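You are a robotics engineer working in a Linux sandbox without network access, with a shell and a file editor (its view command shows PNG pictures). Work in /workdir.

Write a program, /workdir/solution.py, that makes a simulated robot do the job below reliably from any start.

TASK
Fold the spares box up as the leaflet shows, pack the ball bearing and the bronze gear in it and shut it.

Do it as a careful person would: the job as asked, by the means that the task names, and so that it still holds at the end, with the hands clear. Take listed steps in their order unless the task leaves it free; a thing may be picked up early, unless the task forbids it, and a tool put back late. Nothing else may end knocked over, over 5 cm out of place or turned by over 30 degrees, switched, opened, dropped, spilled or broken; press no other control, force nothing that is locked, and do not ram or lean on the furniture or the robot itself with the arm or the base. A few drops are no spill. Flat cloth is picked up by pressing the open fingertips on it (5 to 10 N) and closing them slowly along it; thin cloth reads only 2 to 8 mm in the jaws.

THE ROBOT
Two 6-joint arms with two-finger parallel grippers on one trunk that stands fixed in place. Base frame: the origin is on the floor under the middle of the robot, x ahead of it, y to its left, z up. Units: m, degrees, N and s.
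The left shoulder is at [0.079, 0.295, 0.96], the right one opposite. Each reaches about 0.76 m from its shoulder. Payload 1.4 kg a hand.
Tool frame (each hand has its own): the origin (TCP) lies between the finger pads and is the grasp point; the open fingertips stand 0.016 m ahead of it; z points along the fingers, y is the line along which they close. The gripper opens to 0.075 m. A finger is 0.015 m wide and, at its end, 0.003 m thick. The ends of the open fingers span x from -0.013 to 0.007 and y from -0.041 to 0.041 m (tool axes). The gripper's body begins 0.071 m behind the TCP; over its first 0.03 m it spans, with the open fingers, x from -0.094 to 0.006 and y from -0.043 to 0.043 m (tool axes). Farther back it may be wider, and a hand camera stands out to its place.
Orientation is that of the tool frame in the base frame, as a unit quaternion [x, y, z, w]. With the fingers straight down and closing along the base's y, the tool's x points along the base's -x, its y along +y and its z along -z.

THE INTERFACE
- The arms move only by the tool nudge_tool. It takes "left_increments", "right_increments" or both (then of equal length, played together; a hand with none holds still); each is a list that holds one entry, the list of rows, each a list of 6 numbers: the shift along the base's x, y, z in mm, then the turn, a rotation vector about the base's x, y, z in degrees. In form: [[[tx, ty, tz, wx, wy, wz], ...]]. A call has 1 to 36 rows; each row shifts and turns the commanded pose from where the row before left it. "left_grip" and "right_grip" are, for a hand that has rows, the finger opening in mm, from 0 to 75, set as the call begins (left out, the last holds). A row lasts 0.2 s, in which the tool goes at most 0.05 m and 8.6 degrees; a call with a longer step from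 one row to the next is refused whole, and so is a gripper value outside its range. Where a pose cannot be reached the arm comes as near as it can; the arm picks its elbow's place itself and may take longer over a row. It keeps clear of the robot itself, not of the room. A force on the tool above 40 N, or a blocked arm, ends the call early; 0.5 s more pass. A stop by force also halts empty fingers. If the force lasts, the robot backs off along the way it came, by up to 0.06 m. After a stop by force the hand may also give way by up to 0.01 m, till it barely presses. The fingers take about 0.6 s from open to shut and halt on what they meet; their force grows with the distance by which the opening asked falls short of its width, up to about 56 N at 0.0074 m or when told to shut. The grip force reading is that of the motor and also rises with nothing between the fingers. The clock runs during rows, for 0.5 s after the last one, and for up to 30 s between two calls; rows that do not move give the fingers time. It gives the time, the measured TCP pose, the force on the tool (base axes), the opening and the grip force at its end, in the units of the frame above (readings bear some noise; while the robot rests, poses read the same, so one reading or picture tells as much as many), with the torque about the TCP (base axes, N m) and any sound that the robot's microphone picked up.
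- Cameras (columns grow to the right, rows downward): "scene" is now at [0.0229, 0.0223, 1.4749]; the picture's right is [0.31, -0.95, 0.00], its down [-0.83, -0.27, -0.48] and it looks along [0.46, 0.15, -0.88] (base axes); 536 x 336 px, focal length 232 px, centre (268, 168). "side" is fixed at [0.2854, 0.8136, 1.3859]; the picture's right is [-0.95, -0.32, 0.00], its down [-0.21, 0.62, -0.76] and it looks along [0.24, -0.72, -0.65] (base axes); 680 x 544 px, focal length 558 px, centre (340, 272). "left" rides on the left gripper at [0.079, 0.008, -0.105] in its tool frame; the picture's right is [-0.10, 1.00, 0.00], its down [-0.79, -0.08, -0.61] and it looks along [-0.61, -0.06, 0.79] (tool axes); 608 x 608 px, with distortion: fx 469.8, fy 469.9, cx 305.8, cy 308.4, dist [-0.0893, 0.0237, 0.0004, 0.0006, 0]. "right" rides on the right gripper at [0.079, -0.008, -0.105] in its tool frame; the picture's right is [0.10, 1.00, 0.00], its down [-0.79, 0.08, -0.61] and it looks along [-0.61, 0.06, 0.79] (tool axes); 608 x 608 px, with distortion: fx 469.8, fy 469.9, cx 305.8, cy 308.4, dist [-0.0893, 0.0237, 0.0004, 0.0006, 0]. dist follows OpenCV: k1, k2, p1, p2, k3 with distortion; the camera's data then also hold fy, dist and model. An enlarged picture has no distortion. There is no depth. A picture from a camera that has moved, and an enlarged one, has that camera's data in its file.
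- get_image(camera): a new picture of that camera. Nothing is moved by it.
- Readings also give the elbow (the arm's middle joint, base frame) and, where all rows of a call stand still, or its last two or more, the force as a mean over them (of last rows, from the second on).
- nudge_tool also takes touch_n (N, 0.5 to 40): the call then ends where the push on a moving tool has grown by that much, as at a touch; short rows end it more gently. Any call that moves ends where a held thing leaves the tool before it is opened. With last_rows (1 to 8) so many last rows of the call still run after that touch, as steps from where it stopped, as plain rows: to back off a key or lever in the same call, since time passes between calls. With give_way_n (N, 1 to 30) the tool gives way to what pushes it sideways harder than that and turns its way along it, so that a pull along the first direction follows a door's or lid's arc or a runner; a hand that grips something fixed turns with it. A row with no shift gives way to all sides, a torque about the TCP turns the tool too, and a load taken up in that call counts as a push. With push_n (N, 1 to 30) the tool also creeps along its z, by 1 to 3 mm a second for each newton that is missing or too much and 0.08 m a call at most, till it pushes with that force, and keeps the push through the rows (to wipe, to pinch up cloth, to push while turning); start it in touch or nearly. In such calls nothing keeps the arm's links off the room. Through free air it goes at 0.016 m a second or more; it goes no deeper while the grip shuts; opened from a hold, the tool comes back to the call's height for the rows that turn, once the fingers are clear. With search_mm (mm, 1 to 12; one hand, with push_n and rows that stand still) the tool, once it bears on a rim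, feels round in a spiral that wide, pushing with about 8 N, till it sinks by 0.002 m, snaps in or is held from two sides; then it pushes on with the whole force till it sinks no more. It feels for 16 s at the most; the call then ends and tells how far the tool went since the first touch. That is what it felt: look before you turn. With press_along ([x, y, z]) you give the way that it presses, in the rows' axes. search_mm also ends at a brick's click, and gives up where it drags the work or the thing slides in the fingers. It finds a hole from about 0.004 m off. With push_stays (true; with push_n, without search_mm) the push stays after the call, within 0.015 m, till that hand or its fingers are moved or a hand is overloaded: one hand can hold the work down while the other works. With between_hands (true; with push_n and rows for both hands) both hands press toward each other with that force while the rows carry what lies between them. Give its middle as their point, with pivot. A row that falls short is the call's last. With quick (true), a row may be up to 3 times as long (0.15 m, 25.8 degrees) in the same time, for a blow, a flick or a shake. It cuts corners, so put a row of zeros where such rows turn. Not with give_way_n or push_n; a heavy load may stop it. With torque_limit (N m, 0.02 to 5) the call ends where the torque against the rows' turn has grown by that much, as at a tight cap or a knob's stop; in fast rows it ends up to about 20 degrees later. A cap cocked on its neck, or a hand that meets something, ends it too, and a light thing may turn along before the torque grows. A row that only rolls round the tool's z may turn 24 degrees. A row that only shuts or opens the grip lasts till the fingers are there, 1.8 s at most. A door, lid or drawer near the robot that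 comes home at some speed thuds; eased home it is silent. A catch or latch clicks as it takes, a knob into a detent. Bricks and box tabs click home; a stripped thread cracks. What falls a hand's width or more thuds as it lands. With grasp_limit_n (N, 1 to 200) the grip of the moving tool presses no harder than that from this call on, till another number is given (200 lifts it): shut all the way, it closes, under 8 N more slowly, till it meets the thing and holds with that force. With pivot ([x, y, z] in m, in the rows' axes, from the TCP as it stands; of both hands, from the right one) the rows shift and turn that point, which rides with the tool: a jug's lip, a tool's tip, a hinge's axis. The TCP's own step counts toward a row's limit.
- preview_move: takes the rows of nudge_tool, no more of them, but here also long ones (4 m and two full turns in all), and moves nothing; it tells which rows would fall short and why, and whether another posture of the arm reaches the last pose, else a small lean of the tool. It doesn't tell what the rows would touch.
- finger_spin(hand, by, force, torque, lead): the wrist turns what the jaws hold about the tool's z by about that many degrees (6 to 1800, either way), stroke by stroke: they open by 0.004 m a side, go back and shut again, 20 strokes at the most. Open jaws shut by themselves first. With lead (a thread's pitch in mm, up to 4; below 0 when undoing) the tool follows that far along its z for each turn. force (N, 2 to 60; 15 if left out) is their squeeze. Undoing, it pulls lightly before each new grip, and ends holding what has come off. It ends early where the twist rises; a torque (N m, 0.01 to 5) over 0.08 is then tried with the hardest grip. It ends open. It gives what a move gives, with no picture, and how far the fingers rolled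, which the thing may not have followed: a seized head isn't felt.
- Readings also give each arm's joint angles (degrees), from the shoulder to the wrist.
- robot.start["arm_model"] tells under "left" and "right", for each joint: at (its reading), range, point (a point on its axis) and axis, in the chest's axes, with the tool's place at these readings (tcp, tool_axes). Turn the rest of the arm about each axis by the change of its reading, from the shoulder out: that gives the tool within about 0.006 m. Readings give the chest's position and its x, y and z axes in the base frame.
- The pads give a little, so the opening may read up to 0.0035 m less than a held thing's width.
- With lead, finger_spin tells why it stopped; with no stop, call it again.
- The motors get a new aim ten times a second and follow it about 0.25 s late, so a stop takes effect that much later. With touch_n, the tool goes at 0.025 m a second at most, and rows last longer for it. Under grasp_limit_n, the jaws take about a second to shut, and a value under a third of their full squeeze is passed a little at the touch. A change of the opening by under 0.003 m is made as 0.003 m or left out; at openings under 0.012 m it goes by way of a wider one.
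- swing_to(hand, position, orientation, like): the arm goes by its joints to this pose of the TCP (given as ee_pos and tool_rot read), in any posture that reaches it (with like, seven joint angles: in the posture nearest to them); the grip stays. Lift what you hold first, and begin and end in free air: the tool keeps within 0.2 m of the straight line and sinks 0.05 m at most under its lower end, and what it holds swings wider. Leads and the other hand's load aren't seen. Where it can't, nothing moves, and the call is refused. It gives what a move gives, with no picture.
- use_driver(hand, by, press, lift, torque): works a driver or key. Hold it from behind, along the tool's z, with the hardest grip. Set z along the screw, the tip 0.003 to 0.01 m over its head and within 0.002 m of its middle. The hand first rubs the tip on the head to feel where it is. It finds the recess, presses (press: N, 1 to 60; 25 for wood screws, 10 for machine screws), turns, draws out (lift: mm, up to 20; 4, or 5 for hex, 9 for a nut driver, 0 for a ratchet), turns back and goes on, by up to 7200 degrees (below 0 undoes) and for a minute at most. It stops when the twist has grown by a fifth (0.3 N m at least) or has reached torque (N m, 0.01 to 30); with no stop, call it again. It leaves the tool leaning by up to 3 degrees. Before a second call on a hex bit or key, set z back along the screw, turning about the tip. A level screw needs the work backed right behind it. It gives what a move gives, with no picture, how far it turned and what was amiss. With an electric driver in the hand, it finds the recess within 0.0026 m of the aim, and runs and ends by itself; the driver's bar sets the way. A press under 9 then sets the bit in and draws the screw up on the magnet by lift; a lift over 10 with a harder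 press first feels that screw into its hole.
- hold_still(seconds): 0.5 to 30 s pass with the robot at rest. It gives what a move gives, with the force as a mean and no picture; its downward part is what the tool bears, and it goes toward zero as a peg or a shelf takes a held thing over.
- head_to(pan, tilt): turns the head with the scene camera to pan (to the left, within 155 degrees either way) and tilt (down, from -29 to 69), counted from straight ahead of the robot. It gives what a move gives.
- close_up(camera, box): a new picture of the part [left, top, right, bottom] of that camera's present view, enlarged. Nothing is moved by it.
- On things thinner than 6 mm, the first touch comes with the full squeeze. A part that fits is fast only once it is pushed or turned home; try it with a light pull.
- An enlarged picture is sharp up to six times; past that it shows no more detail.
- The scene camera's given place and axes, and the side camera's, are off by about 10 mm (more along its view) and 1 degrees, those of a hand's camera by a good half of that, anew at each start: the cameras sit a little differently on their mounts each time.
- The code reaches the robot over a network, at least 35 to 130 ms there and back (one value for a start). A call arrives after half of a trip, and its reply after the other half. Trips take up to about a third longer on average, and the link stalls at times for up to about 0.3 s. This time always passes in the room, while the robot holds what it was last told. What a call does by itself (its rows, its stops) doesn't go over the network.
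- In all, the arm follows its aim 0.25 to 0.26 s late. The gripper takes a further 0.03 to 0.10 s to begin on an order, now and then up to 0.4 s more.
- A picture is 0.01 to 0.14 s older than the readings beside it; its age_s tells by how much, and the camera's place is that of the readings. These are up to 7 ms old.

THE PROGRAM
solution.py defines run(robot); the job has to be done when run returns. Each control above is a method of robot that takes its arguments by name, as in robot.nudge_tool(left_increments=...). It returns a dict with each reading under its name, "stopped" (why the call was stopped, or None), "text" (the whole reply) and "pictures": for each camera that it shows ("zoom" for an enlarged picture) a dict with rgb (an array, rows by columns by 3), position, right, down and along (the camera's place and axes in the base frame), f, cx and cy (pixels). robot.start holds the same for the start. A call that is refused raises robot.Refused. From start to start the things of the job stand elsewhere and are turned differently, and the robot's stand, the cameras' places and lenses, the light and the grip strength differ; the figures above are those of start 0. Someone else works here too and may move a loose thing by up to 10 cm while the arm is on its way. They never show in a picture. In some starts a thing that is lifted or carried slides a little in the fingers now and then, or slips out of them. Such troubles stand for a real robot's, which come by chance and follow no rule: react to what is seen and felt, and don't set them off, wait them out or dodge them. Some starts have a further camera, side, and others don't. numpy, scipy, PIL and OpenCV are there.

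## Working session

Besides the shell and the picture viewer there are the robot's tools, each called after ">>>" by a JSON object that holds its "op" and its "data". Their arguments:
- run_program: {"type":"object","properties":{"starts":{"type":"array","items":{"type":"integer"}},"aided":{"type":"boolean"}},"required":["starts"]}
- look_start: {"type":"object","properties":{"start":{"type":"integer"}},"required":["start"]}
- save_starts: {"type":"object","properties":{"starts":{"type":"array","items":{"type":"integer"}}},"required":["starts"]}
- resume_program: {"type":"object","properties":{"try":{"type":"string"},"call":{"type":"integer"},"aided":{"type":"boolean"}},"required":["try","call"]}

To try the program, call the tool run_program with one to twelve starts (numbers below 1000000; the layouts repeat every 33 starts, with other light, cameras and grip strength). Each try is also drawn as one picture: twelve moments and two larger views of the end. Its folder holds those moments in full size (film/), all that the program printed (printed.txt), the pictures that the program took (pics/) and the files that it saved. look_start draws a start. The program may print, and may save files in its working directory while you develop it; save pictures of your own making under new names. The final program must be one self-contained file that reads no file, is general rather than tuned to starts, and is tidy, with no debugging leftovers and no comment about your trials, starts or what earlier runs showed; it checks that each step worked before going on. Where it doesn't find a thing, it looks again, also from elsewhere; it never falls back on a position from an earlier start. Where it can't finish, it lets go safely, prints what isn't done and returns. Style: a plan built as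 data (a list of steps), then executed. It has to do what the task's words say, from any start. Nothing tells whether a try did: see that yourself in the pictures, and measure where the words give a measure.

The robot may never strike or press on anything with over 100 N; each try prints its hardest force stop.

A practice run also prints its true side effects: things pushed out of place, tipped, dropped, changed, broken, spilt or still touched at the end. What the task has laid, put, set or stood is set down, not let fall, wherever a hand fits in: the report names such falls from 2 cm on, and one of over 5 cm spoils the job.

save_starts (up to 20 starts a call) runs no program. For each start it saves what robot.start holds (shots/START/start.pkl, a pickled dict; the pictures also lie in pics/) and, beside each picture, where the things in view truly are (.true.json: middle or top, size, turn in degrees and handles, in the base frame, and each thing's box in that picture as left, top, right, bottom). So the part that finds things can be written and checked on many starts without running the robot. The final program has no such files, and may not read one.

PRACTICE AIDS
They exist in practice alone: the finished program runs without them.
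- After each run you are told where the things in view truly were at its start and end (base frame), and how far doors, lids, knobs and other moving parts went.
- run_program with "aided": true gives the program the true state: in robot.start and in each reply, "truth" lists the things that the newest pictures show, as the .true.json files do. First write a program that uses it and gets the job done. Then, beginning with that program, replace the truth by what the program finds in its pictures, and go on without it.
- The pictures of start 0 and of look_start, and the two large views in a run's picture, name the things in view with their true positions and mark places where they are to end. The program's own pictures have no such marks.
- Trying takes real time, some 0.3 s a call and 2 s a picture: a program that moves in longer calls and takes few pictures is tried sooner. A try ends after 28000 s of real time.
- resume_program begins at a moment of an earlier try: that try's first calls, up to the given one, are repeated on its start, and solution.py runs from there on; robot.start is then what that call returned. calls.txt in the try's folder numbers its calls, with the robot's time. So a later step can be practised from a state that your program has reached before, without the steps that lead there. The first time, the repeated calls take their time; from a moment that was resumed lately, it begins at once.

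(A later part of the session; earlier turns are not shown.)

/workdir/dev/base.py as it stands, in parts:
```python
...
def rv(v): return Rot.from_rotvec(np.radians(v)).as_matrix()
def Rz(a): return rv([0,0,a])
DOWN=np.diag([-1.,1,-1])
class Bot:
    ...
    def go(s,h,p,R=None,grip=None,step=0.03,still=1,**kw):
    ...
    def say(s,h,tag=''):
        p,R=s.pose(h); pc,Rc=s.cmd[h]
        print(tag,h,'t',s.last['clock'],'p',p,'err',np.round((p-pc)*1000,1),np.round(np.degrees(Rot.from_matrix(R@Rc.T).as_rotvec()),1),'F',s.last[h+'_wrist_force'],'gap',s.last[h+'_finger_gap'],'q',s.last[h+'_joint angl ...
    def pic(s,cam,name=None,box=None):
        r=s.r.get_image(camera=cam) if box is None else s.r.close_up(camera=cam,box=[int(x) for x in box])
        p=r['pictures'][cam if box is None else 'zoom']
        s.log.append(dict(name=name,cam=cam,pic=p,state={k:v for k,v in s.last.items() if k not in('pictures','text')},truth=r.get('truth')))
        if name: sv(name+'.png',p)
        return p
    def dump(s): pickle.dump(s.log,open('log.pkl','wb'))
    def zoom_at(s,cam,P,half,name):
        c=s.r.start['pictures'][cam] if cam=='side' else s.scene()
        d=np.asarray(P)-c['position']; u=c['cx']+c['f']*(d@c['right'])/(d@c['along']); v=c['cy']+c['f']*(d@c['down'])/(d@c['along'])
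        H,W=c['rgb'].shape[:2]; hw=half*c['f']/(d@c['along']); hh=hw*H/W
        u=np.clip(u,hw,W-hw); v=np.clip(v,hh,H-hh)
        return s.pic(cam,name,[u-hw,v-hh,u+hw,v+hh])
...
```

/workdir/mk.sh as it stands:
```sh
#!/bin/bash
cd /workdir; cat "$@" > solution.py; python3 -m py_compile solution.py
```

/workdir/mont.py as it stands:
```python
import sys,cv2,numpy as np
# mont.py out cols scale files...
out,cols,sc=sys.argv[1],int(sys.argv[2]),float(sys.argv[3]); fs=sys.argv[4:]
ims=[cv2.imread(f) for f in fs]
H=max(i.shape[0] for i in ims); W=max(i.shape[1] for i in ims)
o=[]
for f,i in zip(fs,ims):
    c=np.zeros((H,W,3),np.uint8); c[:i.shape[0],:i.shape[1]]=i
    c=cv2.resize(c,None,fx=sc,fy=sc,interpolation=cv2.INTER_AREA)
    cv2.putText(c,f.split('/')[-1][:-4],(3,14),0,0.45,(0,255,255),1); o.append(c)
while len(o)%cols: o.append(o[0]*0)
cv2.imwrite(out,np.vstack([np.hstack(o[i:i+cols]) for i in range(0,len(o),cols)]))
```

View /workdir/pics/rect.png

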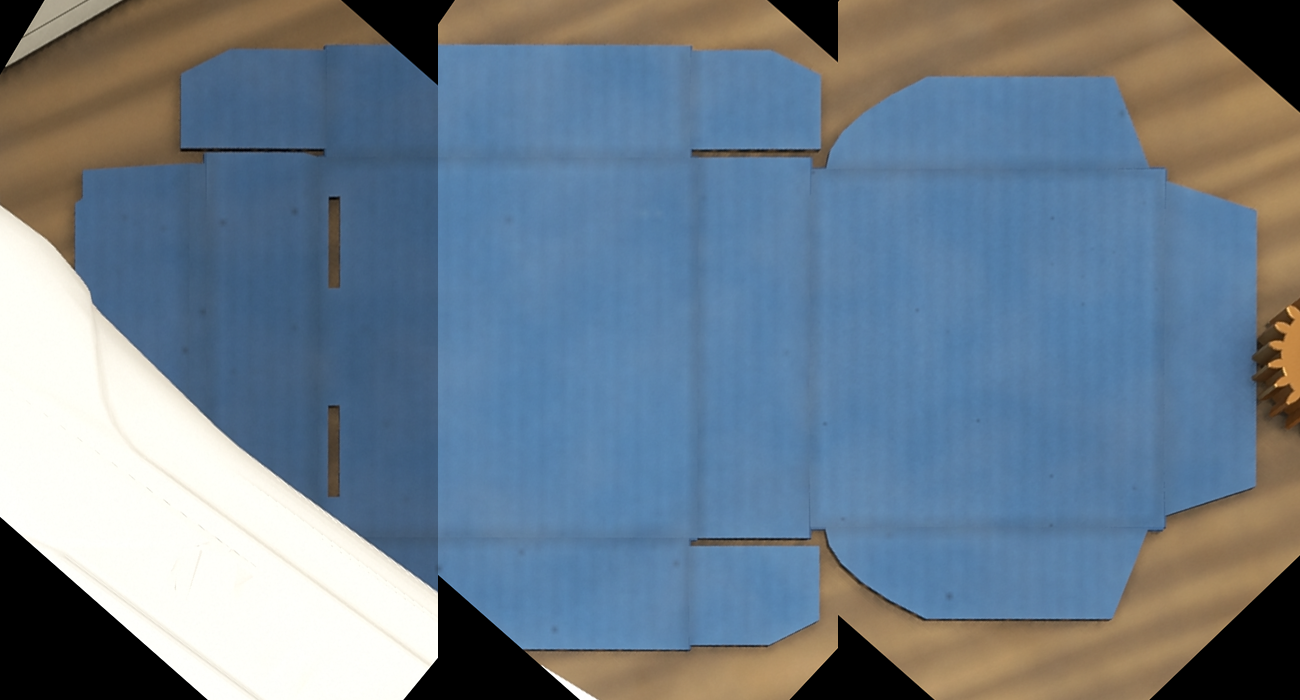

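```bash
cd /workdir; cat >> dev/base.py <<'E'
class Kin:
    J=[0,1,3,4,5,6]
    def __init__(s,start,h):
        m=start['arm_model'][h]; J=s.J
        s.q0=np.array(m['at'])[J]; s.lim=np.array(m['range'])[J]; s.pt=np.array(m['point'])[J]; s.ax=np.array(m['axis'])[J]
        s.ax/=np.linalg.norm(s.ax,axis=1)[:,None]
        s.tcp=np.array(m['tcp']); s.R0=Rot.from_matrix(np.array(m['tool_axes']).T).as_matrix(); s.o=np.array(start['chest position'])
    def fk(s,q,full=False):
        R=np.eye(3); t=np.zeros(3); A=[];P=[]
        for a,p,d in zip(s.ax,s.pt,np.radians(q-s.q0)):
            A.append(R@a); P.append(R@p+t+s.o)
            K=np.array([[0,-a[2],a[1]],[a[2],0,-a[0]],[-a[1],a[0],0]]); Ri=np.eye(3)+np.sin(d)*K+(1-np.cos(d))*K@K
            t=t+R@(p-Ri@p); R=R@Ri
        p=R@s.tcp+t+s.o
        return (p,R@s.R0,np.array(A),np.array(P)) if full else (p,R@s.R0)
    def ik(s,p,R,q=None,it=60):
        q=np.array(s.q0 if q is None else q,float)
        for i in range(it):
            pp,RR,A,P=s.fk(q,True)
            e=np.r_[p-pp,0.2*Rot.from_matrix(R@RR.T).as_rotvec()]
            if np.linalg.norm(e)<1e-4: break
            Jm=np.vstack([np.cross(A,pp-P).T,0.2*A.T])
            dq=np.degrees(np.linalg.solve(Jm.T@Jm+1e-4*np.eye(6),Jm.T@e)); dq*=min(1,25/np.abs(dq).max())
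            q=np.clip(q+dq,s.lim[:,0],s.lim[:,1])
        return q,np.linalg.norm(e)
def frame(z,x):
    z=np.array(z,float); z/=np.linalg.norm(z); x=np.array(x,float); x-=z*(x@z); x/=np.linalg.norm(x); return np.c_[x,np.cross(z,x),z]
E
cat > an4.py <<'E'
exec(open('dev/base.py').read())
d=pickle.load(open('shots/2/start.pkl','rb'))
print(d['arm_model']['left'])
k=Kin(d,'left')
print(k.fk(np.array([-7.1, 19.1,  101.8, 60.4, 89.8, 81.6])))
cam=np.array([0.03,0,1.4786]); p=np.array([0.42,0.05,1.05]); v=p-cam; v/=np.linalg.norm(v)
z=np.array([0.55,-0.7,0.]); z-=v*(z@v); z/=np.linalg.norm(z); print(z)
for a in range(0,360,45):
    R=frame(z,-v)@Rz(a); print(a,k.ik(p,R))
for s in range(20):
    d=pickle.load(open(f'shots/{s}/start.pkl','rb')); print(s,d['pictures']['side']['position'],d['pictures']['side']['f'],d['pictures']['scene']['f'],d['pictures']['left']['f'],d['pictures']['left']['rgb'].shape,d['pictures']['scene']['rgb'].shape, d['pictures']['left']['dist'][:2])
E
python3 an4.py
```

```text
{'at': [-29.36, 5.95, 0.0, 92.02, 82.09, 90.14, -28.7], 'range': [[-148.0, 173.0], [-88.0, 118.0], [0.0, 0.0], [2.0, 175.0], [-88.0, 88.0], [2.0, 178.0], [-118.0, 118.0]], 'point': [[0.06, 0.3, -0.0409], [0.0774, 0.3098, 0.0], [0.0774, 0.3098, 0.0], [0.1013, 0.3232, 0.2626], [0.32, 0.4462, 0.288], [0.3544, 0.4656, 0.214], [0.3199, 0.4463, 0.1787]], 'axis': [[0.0, 0.0, -1.0], [-0.4903, 0.8716, 0.0], [0.0, 0.0, 0.0], [-0.4903, 0.8716, 0.0], [-0.4903, 0.8716, 0.0], [0.8716, 0.4903, -0.001], [0.002, -0.0016, 1.0]], 'slides': [False, False, False, False, False, False, False], 'tcp': [0.2756, 0.446, 0.0478], 'tool_axes': [[-0.9999, -0.0116, 0.002], [-0.0116, 0.9999, 0.0016], [-0.002, 0.0016, -1.0]]}
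(array([0.3985, 0.2977, 0.8952]), array([[-0.0225, -0.9995, -0.022 ],
       [-0.9997,  0.0226, -0.0063],
       [ 0.0068,  0.0218, -0.9997]]))
[ 0.4108 -0.8701  0.2723]
0 (array([ 15.5631,  36.927 , 135.1686, -88.    ,  39.106 , 118.    ]), np.float64(0.12756409066613994))
45 (array([ 14.7684,  29.31  , 134.9997, -88.    ,  42.5485, 112.8601]), np.float64(0.04432773936048891))
90 (array([ 14.7431,  20.89  , 137.0464, -88.    ,  42.536 ,  67.9163]), np.float64(0.016240916048501267))
135 (array([ 17.751 ,  13.266 , 142.3798, -88.    ,  45.3058,  21.238 ]), np.float64(0.000797709526439325))
180 (array([ 22.5925,  11.3849, 147.9473, -88.    ,  49.8038, -26.1984]), np.float64(0.011337040003757277))
225 (array([ 26.071 ,  17.6799, 151.1338, -88.    ,  53.0586, -72.7835]), np.float64(0.05703979635143991))
270 (array([ 13.9916,  98.901 ,  25.2728,  88.    ,   2.    , -11.9722]), np.float64(0.49884056218009426))
315 (array([ 14.5263,  53.6438, 135.336 , -88.    ,  24.1616, 118.    ]), np.float64(0.28545735535955274))
0 [0.2854 0.8136 1.3859] 558.2 231.7 469.8 (608, 608, 3) (336, 536, 3) [-0.0893  0.0237]
1 [0.0878 0.6579 1.503 ] 679.5 230.4 469.8 (608, 608, 3) (336, 536, 3) [-0.0893  0.0237]
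2 [0.1334 0.4816 1.6387] 516.8 247.4 469.8 (608, 608, 3) (336, 536, 3) [-0.0893  0.0237]
3 [ 1.0842 -0.0081  1.5088] 712.0 274.5 469.8 (608, 608, 3) (336, 536, 3) [-0.0893  0.0237]
4 [0.2459 1.027  1.6543] 747.3 228.5 469.8 (608, 608, 3) (336, 536, 3) [-0.0893  0.0237]
5 [0.8037 0.9445 1.4125] 667.0 240.4 469.8 (608, 608, 3) (336, 536, 3) [-0.0893  0.0237]
6 [0.0963 1.014  1.5457] 747.3 239.1 469.8 (608, 608, 3) (336, 536, 3) [-0.0893  0.0237]
7 [-0.2826  0.8836  1.5671] 747.3 273.5 469.8 (608, 608, 3) (336, 536, 3) [-0.0893  0.0237]
8 [0.8524 0.5291 1.4507] 642.7 263.3 469.8 (608, 608, 3) (336, 536, 3) [-0.0893  0.0237]
9 [ 0.1587 -0.5116  1.7068] 523.3 266.5 469.8 (608, 608, 3) (336, 536, 3) [-0.0893  0.0237]
10 [0.2013 0.8308 1.74  ] 747.3 211.0 469.8 (608, 608, 3) (336, 536, 3) [-0.0893  0.0237]
11 [1.1275 0.2372 1.5079] 614.4 241.2 469.8 (608, 608, 3) (336, 536, 3) [-0.0893  0.0237]
12 [ 1.0353 -0.0031  1.4547] 696.4 256.9 469.8 (608, 608, 3) (336, 536, 3) [-0.0893  0.0237]
13 [0.7387 0.7376 1.37  ] 731.4 202.8 469.8 (608, 608, 3) (336, 536, 3) [-0.0893  0.0237]
14 [1.2011 0.533  1.6422] 747.3 259.8 469.8 (608, 608, 3) (336, 536, 3) [-0.0893  0.0237]
15 [-0.0514  1.2777  1.9395] 747.3 265.0 469.8 (608, 608, 3) (336, 536, 3) [-0.0893  0.0237]
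16 [0.9283 0.4343 1.4082] 619.1 217.9 469.8 (608, 608, 3) (336, 536, 3) [-0.0893  0.0237]
17 [ 0.8692 -0.2039  1.6099] 599.6 216.9 469.8 (608, 608, 3) (336, 536, 3) [-0.0893  0.0237]
18 [-0.0065  0.4424  1.6205] 549.1 230.3 469.8 (608, 608, 3) (336, 536, 3) [-0.0893  0.0237]
19 [ 1.1383 -0.2747  1.4822] 605.9 200.7 469.8 (608, 608, 3) (336, 536, 3) [-0.0893  0.0237]
```

```bash
cd /workdir; cat > dev/e2.py <<'E'
def run(robot):
    b=Bot(robot); k=Kin(robot.start,'left')
    cam=robot.start['pictures']['side']['position']
    p=np.array([0.55,0.2,1.05]); v=p-cam; v/=np.linalg.norm(v)
    z=np.array([0,0,-1.]); z-=v*(z@v); z/=np.linalg.norm(z)
    b.go('left',[0.40,0.3,1.05],DOWN)
    for i,(a,g) in enumerate([(0,0),(0,40),(90,0),(-90,0)]):
        R=frame(z,v)@Rz(a); print(k.ik(p,R))
        b.go('left',p,R,grip=g,still=4); b.say('left')
        b.zoom_at('side',p-z*0.035,0.085,f'grip{i}')
    b.dump()
E
./mk.sh dev/base.py dev/e2.py
```

```text
(no output)
```

>>> {"op": "run_program", "data": {"starts": [3]}}

```text
start 3: the program ran to its end; ended at 17 s after 9 calls; force stops 0; side effects: none; picture: runs/005_start3/film.png
truly, at the start (base frame, m): spares box middle [0.451, 0.109, 0.741], turned -8.0 degrees; ball bearing middle [0.644, -0.148, 0.749], turned 109.0 degrees; spares box inside top [0.451, 0.111, 0.743], turned -8.0 degrees; bronze gear middle [0.438, -0.258, 0.748], turned 37.0 degrees; spares box inner wall middle [0.431, -0.04, 0.741], turned to 0.0 degrees (shut 90.0, open 0.0); priming bung middle [0.38, 0.705, 0.756], turned -90.0 degrees; black thumb nut middle [0.445, 0.673, 0.747], turned -90.0 degrees; spares box wall top middle [0.435, -0.015, 0.741], turned to -0.0 degrees (shut 90.0, open 0.0); spares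 box lid flap middle [0.489, 0.389, 0.741], turned to 0.0 degrees (shut 90.0, open 0.0); spares box left lid wing middle [0.389, 0.315, 0.741], turned to 0.0 degrees (shut 90.0, open 0.0); spares box front wall middle [0.438, 0.011, 0.741], turned to -0.0 degrees (shut 90.0, open 0.0); spares box left front ear middle [0.34, 0.021, 0.741], turned to -0.0 degrees (shut 90.0, open 0.0); black thumb nut middle [0.445, 0.735, 0.747], turned -90.0 degrees; spares box right front ear middle [0.536, -0.005, 0.741], turned to -0.0 degrees (shut 90.0, open 0.0); pump vane middle [0.515, 0.71, 0.758], turned 0.0 degrees; spares box lid middle [0.477, 0.301, 0.741], turned to 0.0 degrees (shut 90.0, open 0.0)
truly, at the end (base frame, m): spares box middle [0.451, 0.109, 0.741], turned -8.0 degrees; ball bearing middle [0.644, -0.148, 0.749], turned 109.0 degrees; spares box inside top [0.451, 0.111, 0.743], turned -8.0 degrees; bronze gear middle [0.438, -0.258, 0.748], turned 37.0 degrees; spares box right lid wing middle [0.566, 0.292, 0.741], turned to 0.0 degrees (shut 90.0, open 0.0); spares box inner wall middle [0.431, -0.04, 0.741], turned to 0.0 degrees (shut 90.0, open 0.0); spares box lid middle [0.477, 0.301, 0.741], turned to 0.0 degrees (shut 90.0, open 0.0); box leaflet middle [0.696, 0.15, 0.873], turned -89.0 degrees; spares box right back ear middle [0.562, 0.194, 0.741], turned to 0.0 degrees (shut 90.0, open 0.0); spares box back wall middle [0.464, 0.207, 0.741], turned to -0.0 degrees (shut 90.0, open 0.0); spares box wall top middle [0.435, -0.015, 0.741], turned to -0.0 degrees (shut 90.0, open 0.0); spares box lid flap middle [0.489, 0.389, 0.741], turned to 0.0 degrees (shut 90.0, open 0.0); spares box left lid wing middle [0.389, 0.315, 0.741], turned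 to 0.0 degrees (shut 90.0, open 0.0); spares box front wall middle [0.438, 0.011, 0.741], turned to -0.0 degrees (shut 90.0, open 0.0); spares box left front ear middle [0.34, 0.021, 0.741], turned to -0.0 degrees (shut 90.0, open 0.0); spares box left back ear middle [0.366, 0.22, 0.741], turned to 0.0 degrees (shut 90.0, open 0.0)
truly, parts that move: spares box inner wall turns from 90 (shut) to 0 (open) degrees: 0 at the start, 0 to 0 on the way, 0 at the end; spares box wall top turns from 90 (shut) to 0 (open) degrees: -0 at the start, -0 to -0 on the way, -0 at the end; spares box lid flap turns from 90 (shut) to 0 (open) degrees: 0 at the start, 0 to 0 on the way, 0 at the end; spares box left lid wing turns from 90 (shut) to 0 (open) degrees: 0 at the start, 0 to 0 on the way, 0 at the end; spares box front wall turns from 90 (shut) to 0 (open) degrees: -0 at the start, -0 to -0 on the way, -0 at the end; spares box left front ear turns from 90 (shut) to 0 (open) degrees: -0 at the start, -0 to -0 on the way, -0 at the end; spares box right front ear turns from 90 (shut) to 0 (open) degrees: -0 at the start, -0 to -0 on the way, -0 at the end; spares box lid turns from 90 (shut) to 0 (open) degrees: 0 at the start, 0 to 0 on the way, 0 at the end
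(array([ 9.9721, 28.1815, 58.7859, 54.9084, 82.9607, -8.8832]), np.float64(3.454653370246365e-06))
 left t 4.8 p [0.5272 0.276  1.0089] err [-22.8  76.  -41.1] [0.1 0.9 1.9] F [2.6, 0.8, 2.0] gap 0.0 q [0.2, 19.7, 0.0, 79.9, 44.3, 78.2, -15.3]
(array([ 9.9721, 28.1815, 58.7859, 54.9084, 82.9607, -8.8832]), np.float64(3.454653370246365e-06))
 left t 7.0 p [0.5267 0.2758 1.0078] err [-23.3  75.8 -42.2] [0.2 1.  1.7] F [2.4, -0.4, 1.1] gap 0.0399 q [0.2, 19.6, 0.0, 80.1, 44.2, 78.2, -15.5]
(array([ 15.3166,  16.2719,  81.9669,  43.2406,  86.2768, -94.6728]), np.float64(1.816594953890264e-05))
 left t 10.9 p [0.5277 0.2722 1.0079] err [-22.3  72.2 -42.1] [-1.1  1.2  0.7] F [2.6, 0.0, 1.2] gap 0.0 q [4.8, 9.5, 0.0, 98.9, 35.0, 79.2, -101.7]
(array([ 2.9663, 21.0483, 75.3487, 46.3659, 78.6735, 75.5034]), np.float64(6.658146660006534e-05))
 left t 17.2 p [0.5275 0.2706 1.006 ] err [-22.5  70.6 -44. ] [ 1.2  1.8 -0.1] F [2.5, -0.1, 0.7] gap 0.0 q [-6.9, 17.9, 0.0, 88.1, 40.6, 73.9, 66.4]
```

```bash
cd /workdir; cat > an5.py <<'E'
exec(open('dev/base.py').read())
import glob
L=pickle.load(open(sorted(glob.glob('runs/*_start3'))[-1]+'/log.pkl','rb'))
o=[]
for i,l in enumerate(L):
    p=l['pic']; st=l['state']; t=np.array(st['left_ee_pos']); R=Rot.from_quat(st['left_tool_rot']).as_matrix()
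    S=4.5; a=np.arange(-70,70,1/S); z=np.arange(-100,30,1/S); A,Z=np.meshgrid(a,z)
    Q=np.stack([0*A,A,Z],-1) if i<2 else np.stack([A-25,0*A,Z],-1)
    P=t+Q@R.T/1000; d=P-p['position']; zz=d@p['along']
    u=p['cx']+p['f']*(d@p['right'])/zz-.5; v=p['cy']+p['f']*(d@p['down'])/zz-.5
    im=cv2.remap(p['rgb'],u.astype('f'),v.astype('f'),cv2.INTER_CUBIC)
    im=(255*(im/255.)**0.55).astype(np.uint8)
    for g in range(-70,71,10):
        c=int((g+70+(5 if i>=2 else 0))*S); im[::3,min(c,im.shape[1]-1)]=(255,0,0) if g==(0 if i<2 else 20) else (255,255,0)
    for g in range(-100,30,10): im[int((g+100)*S),::3]=(255,0,0) if g==0 else (255,255,0)
    o.append(im)
cv2.imwrite('pics/m.png',np.vstack([np.hstack(o[:2]),np.hstack(o[2:])])[:,:,::-1])
E
python3 an5.py
```

```text
(no output)
```

View /workdir/pics/m.png

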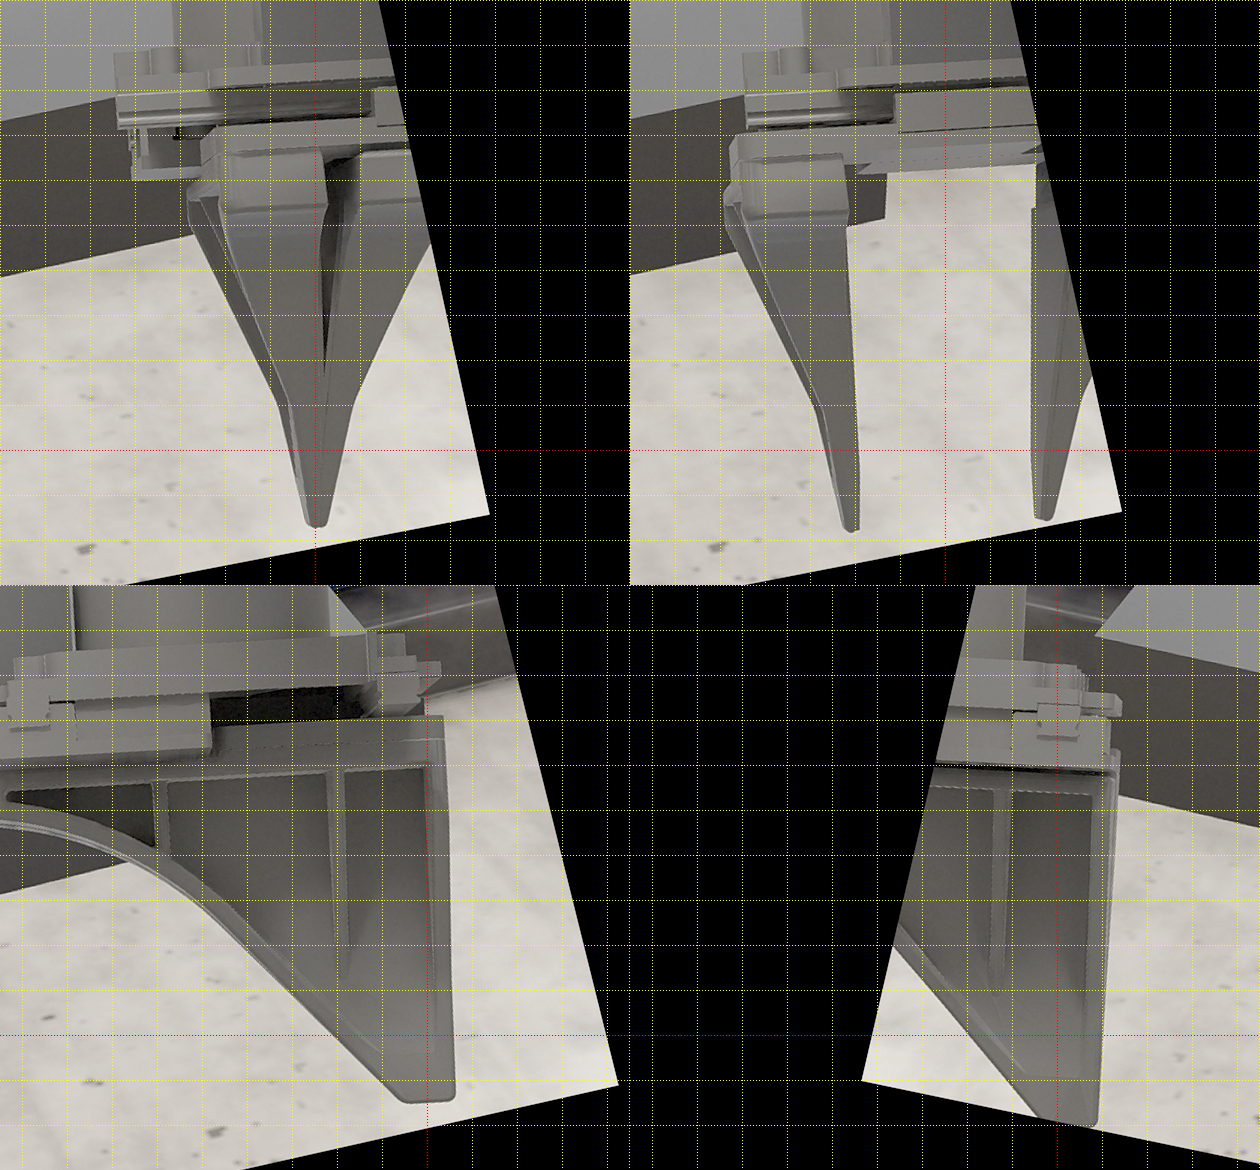

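```bash
cd /workdir
cat > dev/e3.py <<'E'
def run(robot):
    b=Bot(robot); rng=np.random.default_rng(1)
    T={t['name']:t for t in robot.start['truth']}; c=np.array(T['spares box']['centre']); Rb=Rz(T['spares box']['yaw'])
    home={'left':[0.3,0.45,0.95],'right':[0.28,-0.38,0.95]}
    for h in home: b.go(h,home[h],DOWN)
    for h in ('left','right'):
        k=Kin(robot.start,h); n=0
        b.pic(h)
        while n<22:
            p=np.array([rng.uniform(0.36,0.46),c[1]+rng.uniform(-0.1,0.1),rng.uniform(0.79,0.88)])
            R=rv(np.r_[rng.uniform(-22,22,2),0])@Rz(rng.uniform(-70,70)+(-25 if h=='left' else 35))@DOWN
            q,e=k.ik(p,R)
            if e>1e-3 or (np.minimum(q-k.lim[:,0],k.lim[:,1]-q)<6).any(): continue
            b.go(h,p,R,grip=75 if n<18 else 0,still=2); b.say(h); b.pic(h); n+=1
        b.go(h,home[h],DOWN)
    b.dump()
E
./mk.sh dev/base.py dev/e3.py
```

```text
(no output)
```

>>> {"op": "run_program", "data": {"starts": [3,13], "aided": true}}

```text
start 3: the program ran to its end; ended at 132 s after 94 calls; force stops 0; side effects: none; picture: runs/006_start3/film.png
truly, at the start (base frame, m): spares box middle [0.451, 0.109, 0.741], turned -8.0 degrees; ball bearing middle [0.644, -0.148, 0.749], turned 109.0 degrees; spares box inside top [0.451, 0.111, 0.743], turned -8.0 degrees; bronze gear middle [0.438, -0.258, 0.748], turned 37.0 degrees; spares box inner wall middle [0.431, -0.04, 0.741], turned to 0.0 degrees (shut 90.0, open 0.0); priming bung middle [0.38, 0.705, 0.756], turned -90.0 degrees; black thumb nut middle [0.445, 0.673, 0.747], turned -90.0 degrees; spares box wall top middle [0.435, -0.015, 0.741], turned to -0.0 degrees (shut 90.0, open 0.0); spares box lid flap middle [0.489, 0.389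, 0.741], turned to 0.0 degrees (shut 90.0, open 0.0); spares box left lid wing middle [0.389, 0.315, 0.741], turned to 0.0 degrees (shut 90.0, open 0.0); spares box front wall middle [0.438, 0.011, 0.741], turned to -0.0 degrees (shut 90.0, open 0.0); spares box left front ear middle [0.34, 0.021, 0.741], turned to -0.0 degrees (shut 90.0, open 0.0); black thumb nut middle [0.445, 0.735, 0.747], turned -90.0 degrees; spares box right front ear middle [0.536, -0.005, 0.741], turned to -0.0 degrees (shut 90.0, open 0.0); pump vane middle [0.515, 0.71, 0.758], turned 0.0 degrees; spares box lid middle [0.477, 0.301, 0.741], turned to 0.0 degrees (shut 90.0, open 0.0)
truly, at the end (base frame, m): spares box middle [0.451, 0.109, 0.741], turned -8.0 degrees; ball bearing middle [0.644, -0.148, 0.749], turned 109.0 degrees; spares box inside top [0.451, 0.111, 0.743], turned -8.0 degrees; bronze gear middle [0.438, -0.258, 0.748], turned 37.0 degrees; spares box left lid wing middle [0.389, 0.315, 0.741], turned to 0.0 degrees (shut 90.0, open 0.0); spares box lid flap middle [0.489, 0.389, 0.741], turned to 0.0 degrees (shut 90.0, open 0.0); spares box lid middle [0.477, 0.301, 0.741], turned to 0.0 degrees (shut 90.0, open 0.0); spares box left back ear middle [0.366, 0.22, 0.741], turned to 0.0 degrees (shut 90.0, open 0.0); priming bung middle [0.38, 0.705, 0.756], turned -90.0 degrees; spares box back wall middle [0.464, 0.207, 0.741], turned to -0.0 degrees (shut 90.0, open 0.0); spares box right lid wing middle [0.566, 0.292, 0.741], turned to 0.0 degrees (shut 90.0, open 0.0); black thumb nut middle [0.445, 0.735, 0.747], turned -90.0 degrees; spares box left side middle [0.353, 0.122, 0.741], turned to 0.0 degrees (shut 90.0, open 0.0); spares box inner wall middle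 [0.431, -0.04, 0.741], turned to 0.0 degrees (shut 90.0, open 0.0); spares box right back ear middle [0.562, 0.194, 0.741], turned to 0.0 degrees (shut 90.0, open 0.0); spares box wall top middle [0.435, -0.015, 0.741], turned to -0.0 degrees (shut 90.0, open 0.0)
truly, parts that move: spares box inner wall turns from 90 (shut) to 0 (open) degrees: 0 at the start, 0 to 0 on the way, 0 at the end; spares box wall top turns from 90 (shut) to 0 (open) degrees: -0 at the start, -0 to -0 on the way, -0 at the end; spares box lid flap turns from 90 (shut) to 0 (open) degrees: 0 at the start, 0 to 0 on the way, 0 at the end; spares box left lid wing turns from 90 (shut) to 0 (open) degrees: 0 at the start, 0 to 0 on the way, 0 at the end; spares box front wall turns from 90 (shut) to 0 (open) degrees: -0 at the start, -0 to -0 on the way, -0 at the end; spares box left front ear turns from 90 (shut) to 0 (open) degrees: -0 at the start, -0 to -0 on the way, -0 at the end; spares box right front ear turns from 90 (shut) to 0 (open) degrees: -0 at the start, -0 to -0 on the way, -0 at the end; spares box lid turns from 90 (shut) to 0 (open) degrees: 0 at the start, 0 to 0 on the way, 0 at the end
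0749 q [52.4, 56.2, 0.0, 64.1, 58.7, 89.8, -45.4]
 right t 90.0 p [0.3651 0.084  0.7942] err [-6.7  2.9 -4.2] [-0.7  1.1  1.9] F [1.1, 1.9, -0.2] gap 0.0749 q [49.4, 56.3, 0.0, 63.1, 51.5, 94.4, 45.1]
 right t 92.1 p [0.3849 0.0236 0.8353] err [ -3.9  -4.9 -21.4] [-2.2  1.3  1.4] F [0.2, -0.9, -1.6] gap 0.0749 q [37.3, 54.1, 0.0, 60.2, 68.0, 82.9, 66.2]
 right t 93.8 p [0.379  0.0897 0.8169] err [ -2.6  -2.2 -14.8] [-1.6  1.9  1.1] F [3.3, 3.1, -0.5] gap 0.0749 q [43.6, 47.6, 0.0, 77.6, 39.8, 82.9, 75.5]
 right t 96.3 p [0.4462 0.0239 0.8034] err [3.6 2.5 5. ] [-0.7 -1.6 -0.5] F [-2.7, -1.7, 1.6] gap 0.0749 q [31.4, 78.8, 0.0, 21.2, 77.7, 68.2, 19.7]
 right t 98.4 p [0.3692 0.0848 0.8073] err [ -4.   -1.5 -13.2] [-1.1  2.   1.2] F [2.6, 1.8, -0.3] gap 0.0749 q [43.1, 50.5, 0.0, 74.6, 43.2, 79.7, 66.8]
 right t 101.7 p [0.4232 0.0634 0.8331] err [1.2 4.4 7.2] [-0.3 -1.7 -0.5] F [-4.2, -1.6, -0.6] gap 0.0749 q [39.7, 69.0, 0.0, 31.0, 70.9, 72.1, -5.6]
 right t 105.0 p [0.3979 0.0205 0.8522] err [ 1.3 -0.2  4.6] [0.8 0.6 0.4] F [-2.5, -3.6, -0.7] gap 0.0749 q [48.0, 54.4, 0.0, 54.0, 73.6, 116.5, 72.0]
 right t 108.3 p [0.4268 0.0277 0.8449] err [ -7.8  -6.7 -17.7] [-2.7  1.5 -0.6] F [-0.5, -0.9, -0.5] gap 0.0749 q [42.6, 47.5, 0.0, 68.1, 47.1, 90.0, -9.7]
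 right t 110.0 p [0.3857 0.0618 0.8393] err [6.  4.1 4.8] [ 1.  -0.9  0.8] F [0.0, -0.4, 0.3] gap 0.0749 q [47.5, 70.8, 0.0, 25.1, 81.4, 90.0, 5.9]
 right t 113.2 p [0.3749 0.1019 0.8081] err [ -2.5  -4.1 -15.8] [-2.3  0.7  1.3] F [3.4, 3.3, 1.0] gap 0.0749 q [46.3, 65.8, 0.0, 42.9, 69.6, 87.3, 75.0]
 right t 115.3 p [0.3799 0.103  0.8346] err [3.8 5.6 5.1] [  3.5   6.3 -42.6] F [0.0, -0.9, -0.7] gap 0.0749 q [48.5, 75.3, 0.0, 17.0, 80.9, 88.4, 31.9]
 right t 116.2 p [0.3792 0.1002 0.8341] err [-1.2 20.5 -4.8] [ 21.3  11.6 -78. ] F [0.1, 0.3, 1.1] gap 0.0749 q [49.0, 75.4, 0.0, 16.7, 81.3, 89.8, 28.5]
 right t 119.7 p [0.3754 0.1111 0.8025] err [ -4.3   6.7 -22.2] [ 18.7   3.6 -44.8] F [2.1, 1.1, -0.6] gap 0.0 q [49.0, 42.8, 0.0, 92.3, 24.6, 92.5, 116.6]
 right t 121.8 p [0.4068 0.1505 0.8236] err [-0.9 13.6 -1. ] [ 15.6  20.1 -43.4] F [-3.9, -1.5, -0.4] gap 0.0 q [42.7, 52.3, 0.0, 76.8, 22.4, 70.8, 89.6]
 right t 124.0 p [0.3706 0.0998 0.7841] err [  0.2  12.1 -18.2] [  9.3   1.9 -48.6] F [1.8, 2.3, -1.2] gap 0.0 q [44.9, 50.0, 0.0, 82.1, 37.4, 82.1, 110.9]
 right t 128.2 p [0.3613 0.055  0.8169] err [-0.7 13.  -1.1] [  4.1  13.5 -49.4] F [-3.2, -3.5, 0.2] gap 0.0 q [46.3, 63.3, 0.0, 45.8, 70.5, 82.5, 7.5]

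start 13: the program ran to its end; ended at 130 s after 94 calls; force stops 0; side effects: none; picture: runs/006_start13/film.png
truly, at the start (base frame, m): spares box middle [0.456, 0.054, 0.741], turned -165.0 degrees; ball bearing middle [0.338, -0.226, 0.749], turned -66.0 degrees; spares box inside top [0.457, 0.052, 0.743], turned -165.0 degrees; bronze gear middle [0.542, -0.25, 0.748], turned -48.0 degrees; black thumb nut middle [0.395, 0.573, 0.747], turned -90.0 degrees; priming bung middle [0.33, 0.605, 0.756], turned -90.0 degrees; pump vane middle [0.465, 0.568, 0.758], turned 0.0 degrees; black thumb nut middle [0.395, 0.635, 0.747], turned -90.0 degrees; pump vane middle [0.465, 0.61, 0.758], turned 0.0 degrees; pump vane middle [0.465, 0.652, 0.758], turned 0.0 degrees; pump vane middle [0.54, 0.652, 0.758], turned 0.0 degrees; pump cover middle [0.38, 0.75, 0.748], turned -90.0 degrees; spares box inner wall middle [0.416, 0.199, 0.741], turned to 0.0 degrees (shut 90.0, open 0.0); spares box wall top middle [0.423, 0.174, 0.741], turned to 0.0 degrees (shut 90.0, open 0.0); spares box front wall middle [0.43, 0.149, 0.741], turned to 0.0 degrees (shut 90.0, open 0.0); spares box left front ear middle [0.525, 0.178, 0.741], turned to 0.0 degrees (shut 90.0, open 0.0)
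truly, at the end (base frame, m): spares box middle [0.456, 0.054, 0.741], turned -165.0 degrees; ball bearing middle [0.338, -0.226, 0.749], turned -66.0 degrees; spares box inside top [0.457, 0.052, 0.743], turned -165.0 degrees; bronze gear middle [0.542, -0.25, 0.748], turned -48.0 degrees; priming bung middle [0.33, 0.605, 0.756], turned -90.0 degrees; black thumb nut middle [0.395, 0.573, 0.747], turned -90.0 degrees; pump vane middle [0.465, 0.568, 0.758], turned 0.0 degrees; pump vane middle [0.465, 0.61, 0.758], turned 0.0 degrees; spares box right lid wing middle [0.422, -0.159, 0.742], turned to 0.0 degrees (shut 90.0, open 0.0); pump vane middle [0.54, 0.568, 0.758], turned 0.0 degrees; spares box inner wall middle [0.416, 0.199, 0.741], turned to 0.0 degrees (shut 90.0, open 0.0); pump vane middle [0.54, 0.61, 0.758], turned 0.0 degrees; spares box lid flap middle [0.531, -0.219, 0.742], turned to -0.5 degrees (shut 90.0, open 0.0); spares box wall top middle [0.423, 0.174, 0.741], turned to 0.0 degrees (shut 90.0, open 0.0); pump vane middle [0.54, 0.652, 0.758], turned 0.0 degrees; pump cover middle [0.38, 0.75, 0.748], turned -90.0 degrees
truly, parts that move: spares box inner wall turns from 90 (shut) to 0 (open) degrees: 0 at the start, 0 to 0 on the way, 0 at the end; spares box wall top turns from 90 (shut) to 0 (open) degrees: 0 at the start, 0 to 0 on the way, 0 at the end; spares box front wall turns from 90 (shut) to 0 (open) degrees: 0 at the start, 0 to 0 on the way, 0 at the end; spares box left front ear turns from 90 (shut) to 0 (open) degrees: 0 at the start, 0 to 0 on the way, 0 at the end; spares box right front ear turns from 90 (shut) to 0 (open) degrees: 0 at the start, 0 to 0 on the way, 0 at the end; spares box right lid wing turns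 from 90 (shut) to 0 (open) degrees: 0 at the start, 0 to 0 on the way, 0 at the end; spares box lid flap turns from 90 (shut) to 0 (open) degrees: -0.5 at the start, -0.5 to -0.5 on the way, -0.5 at the end; spares box right side turns from 90 (shut) to 0 (open) degrees: -0 at the start, -0 to -0 on the way, -0 at the end
 -1.4] gap 0.0749 q [31.4, 45.6, 0.0, 74.9, 62.2, 82.9, 60.8]
 right t 87.1 p [0.3988 0.089  0.8101] err [-4.1 -2.   6. ] [0.2 1.1 0.8] F [-2.3, -2.3, 0.0] gap 0.0749 q [50.3, 56.8, 0.0, 58.6, 54.9, 108.3, 71.4]
 right t 89.0 p [0.382  0.0341 0.819 ] err [  0.4  -2.8 -12.7] [-1.9  0.8  0.1] F [2.0, 1.5, -1.4] gap 0.0749 q [38.4, 39.5, 0.0, 91.4, 34.0, 82.9, 71.3]
 right t 91.5 p [ 0.4448 -0.033   0.8047] err [2.2 0.6 6.3] [-0.9 -1.1 -0.5] F [-4.1, -1.0, 0.1] gap 0.0749 q [25.9, 64.7, 0.0, 49.2, 66.5, 68.0, 13.9]
 right t 93.6 p [0.3705 0.0325 0.8113] err [-2.7  1.2 -9.2] [-0.3  1.3  1.4] F [1.3, 1.0, -1.2] gap 0.0749 q [38.0, 42.6, 0.0, 88.1, 37.6, 78.5, 61.5]
 right t 95.8 p [0.4258 0.1449 0.8311] err [1.2 1.5 9.7] [ 1.7 -0.  -0.3] F [-3.3, -3.9, -0.3] gap 0.0749 q [48.5, 61.5, 0.0, 47.2, 48.9, 95.9, 59.7]
 right t 98.7 p [0.4195 0.0008 0.8179] err [-2.5 -3.2 -8. ] [-1.4  0.4 -0.7] F [-1.3, -1.1, -1.6] gap 0.0749 q [34.3, 57.3, 0.0, 57.4, 60.4, 71.1, -10.9]
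 right t 101.9 p [ 0.3954 -0.0355  0.8467] err [-1.2 -1.2 -0.9] [0.7 1.1 0.7] F [-1.7, -3.0, -0.3] gap 0.0749 q [43.3, 42.7, 0.0, 76.3, 60.9, 116.4, 66.3]
 right t 105.2 p [ 0.4315 -0.0227  0.8538] err [-3.1 -2.1 -8.8] [-1.2  0.5 -0.9] F [-1.0, -0.9, -0.8] gap 0.0749 q [37.4, 38.4, 0.0, 81.9, 40.8, 88.0, -14.3]
 right t 106.9 p [0.381  0.0036 0.8413] err [1.3 0.9 6.8] [ 0.9 -0.1  0.7] F [-2.8, -2.2, -0.6] gap 0.0749 q [43.0, 52.0, 0.0, 60.8, 65.1, 89.4, 1.5]
 right t 108.9 p [0.3841 0.1023 0.8215] err [ 2.8 -7.4  6.5] [-1.1 -0.4  0.3] F [-3.8, -3.0, -0.4] gap 0.0749 q [44.3, 60.6, 0.0, 51.2, 56.5, 77.7, 37.7]
 right t 111.2 p [0.3776 0.0532 0.8115] err [  0.2   2.2 -12.4] [0.1 1.  1.2] F [2.8, 2.5, -1.0] gap 0.0749 q [41.3, 53.6, 0.0, 65.9, 57.7, 85.1, 70.1]
 right t 114.7 p [0.3757 0.0389 0.8209] err [-0.4 -3.5 -8.6] [-0.9  1.7 -1. ] F [2.0, 2.3, -0.2] gap 0.0749 q [47.8, 54.1, 0.0, 61.2, 58.7, 89.5, -10.6]
 right t 116.9 p [0.3801 0.0215 0.8274] err [ -0.3  -3.2 -11.5] [-0.9  1.8 -1.2] F [2.3, 2.4, -1.3] gap 0.0 q [54.3, 48.6, 0.0, 73.3, 52.9, 104.5, -45.7]
 right t 121.4 p [0.3795 0.0467 0.8133] err [ -0.2  -2.7 -11.4] [-2.   0.9  1.1] F [1.8, 2.4, -0.5] gap 0.0 q [44.2, 46.8, 0.0, 76.5, 47.2, 94.6, 63.4]
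 right t 123.5 p [0.4095 0.0836 0.8344] err [1.8 1.7 9.8] [-0.2 -0.9 -0.7] F [-4.1, -2.3, 0.0] gap 0.0 q [40.9, 52.9, 0.0, 63.4, 45.5, 77.7, 36.5]
 right t 125.8 p [ 0.3716 -0.0054  0.8738] err [ 2.4 -1.4 -5.5] [-0.9  0.1  1.3] F [0.2, 1.4, -1.4] gap 0.0 q [32.4, 52.8, 0.0, 57.7, 79.0, 73.9, 58.0]
```

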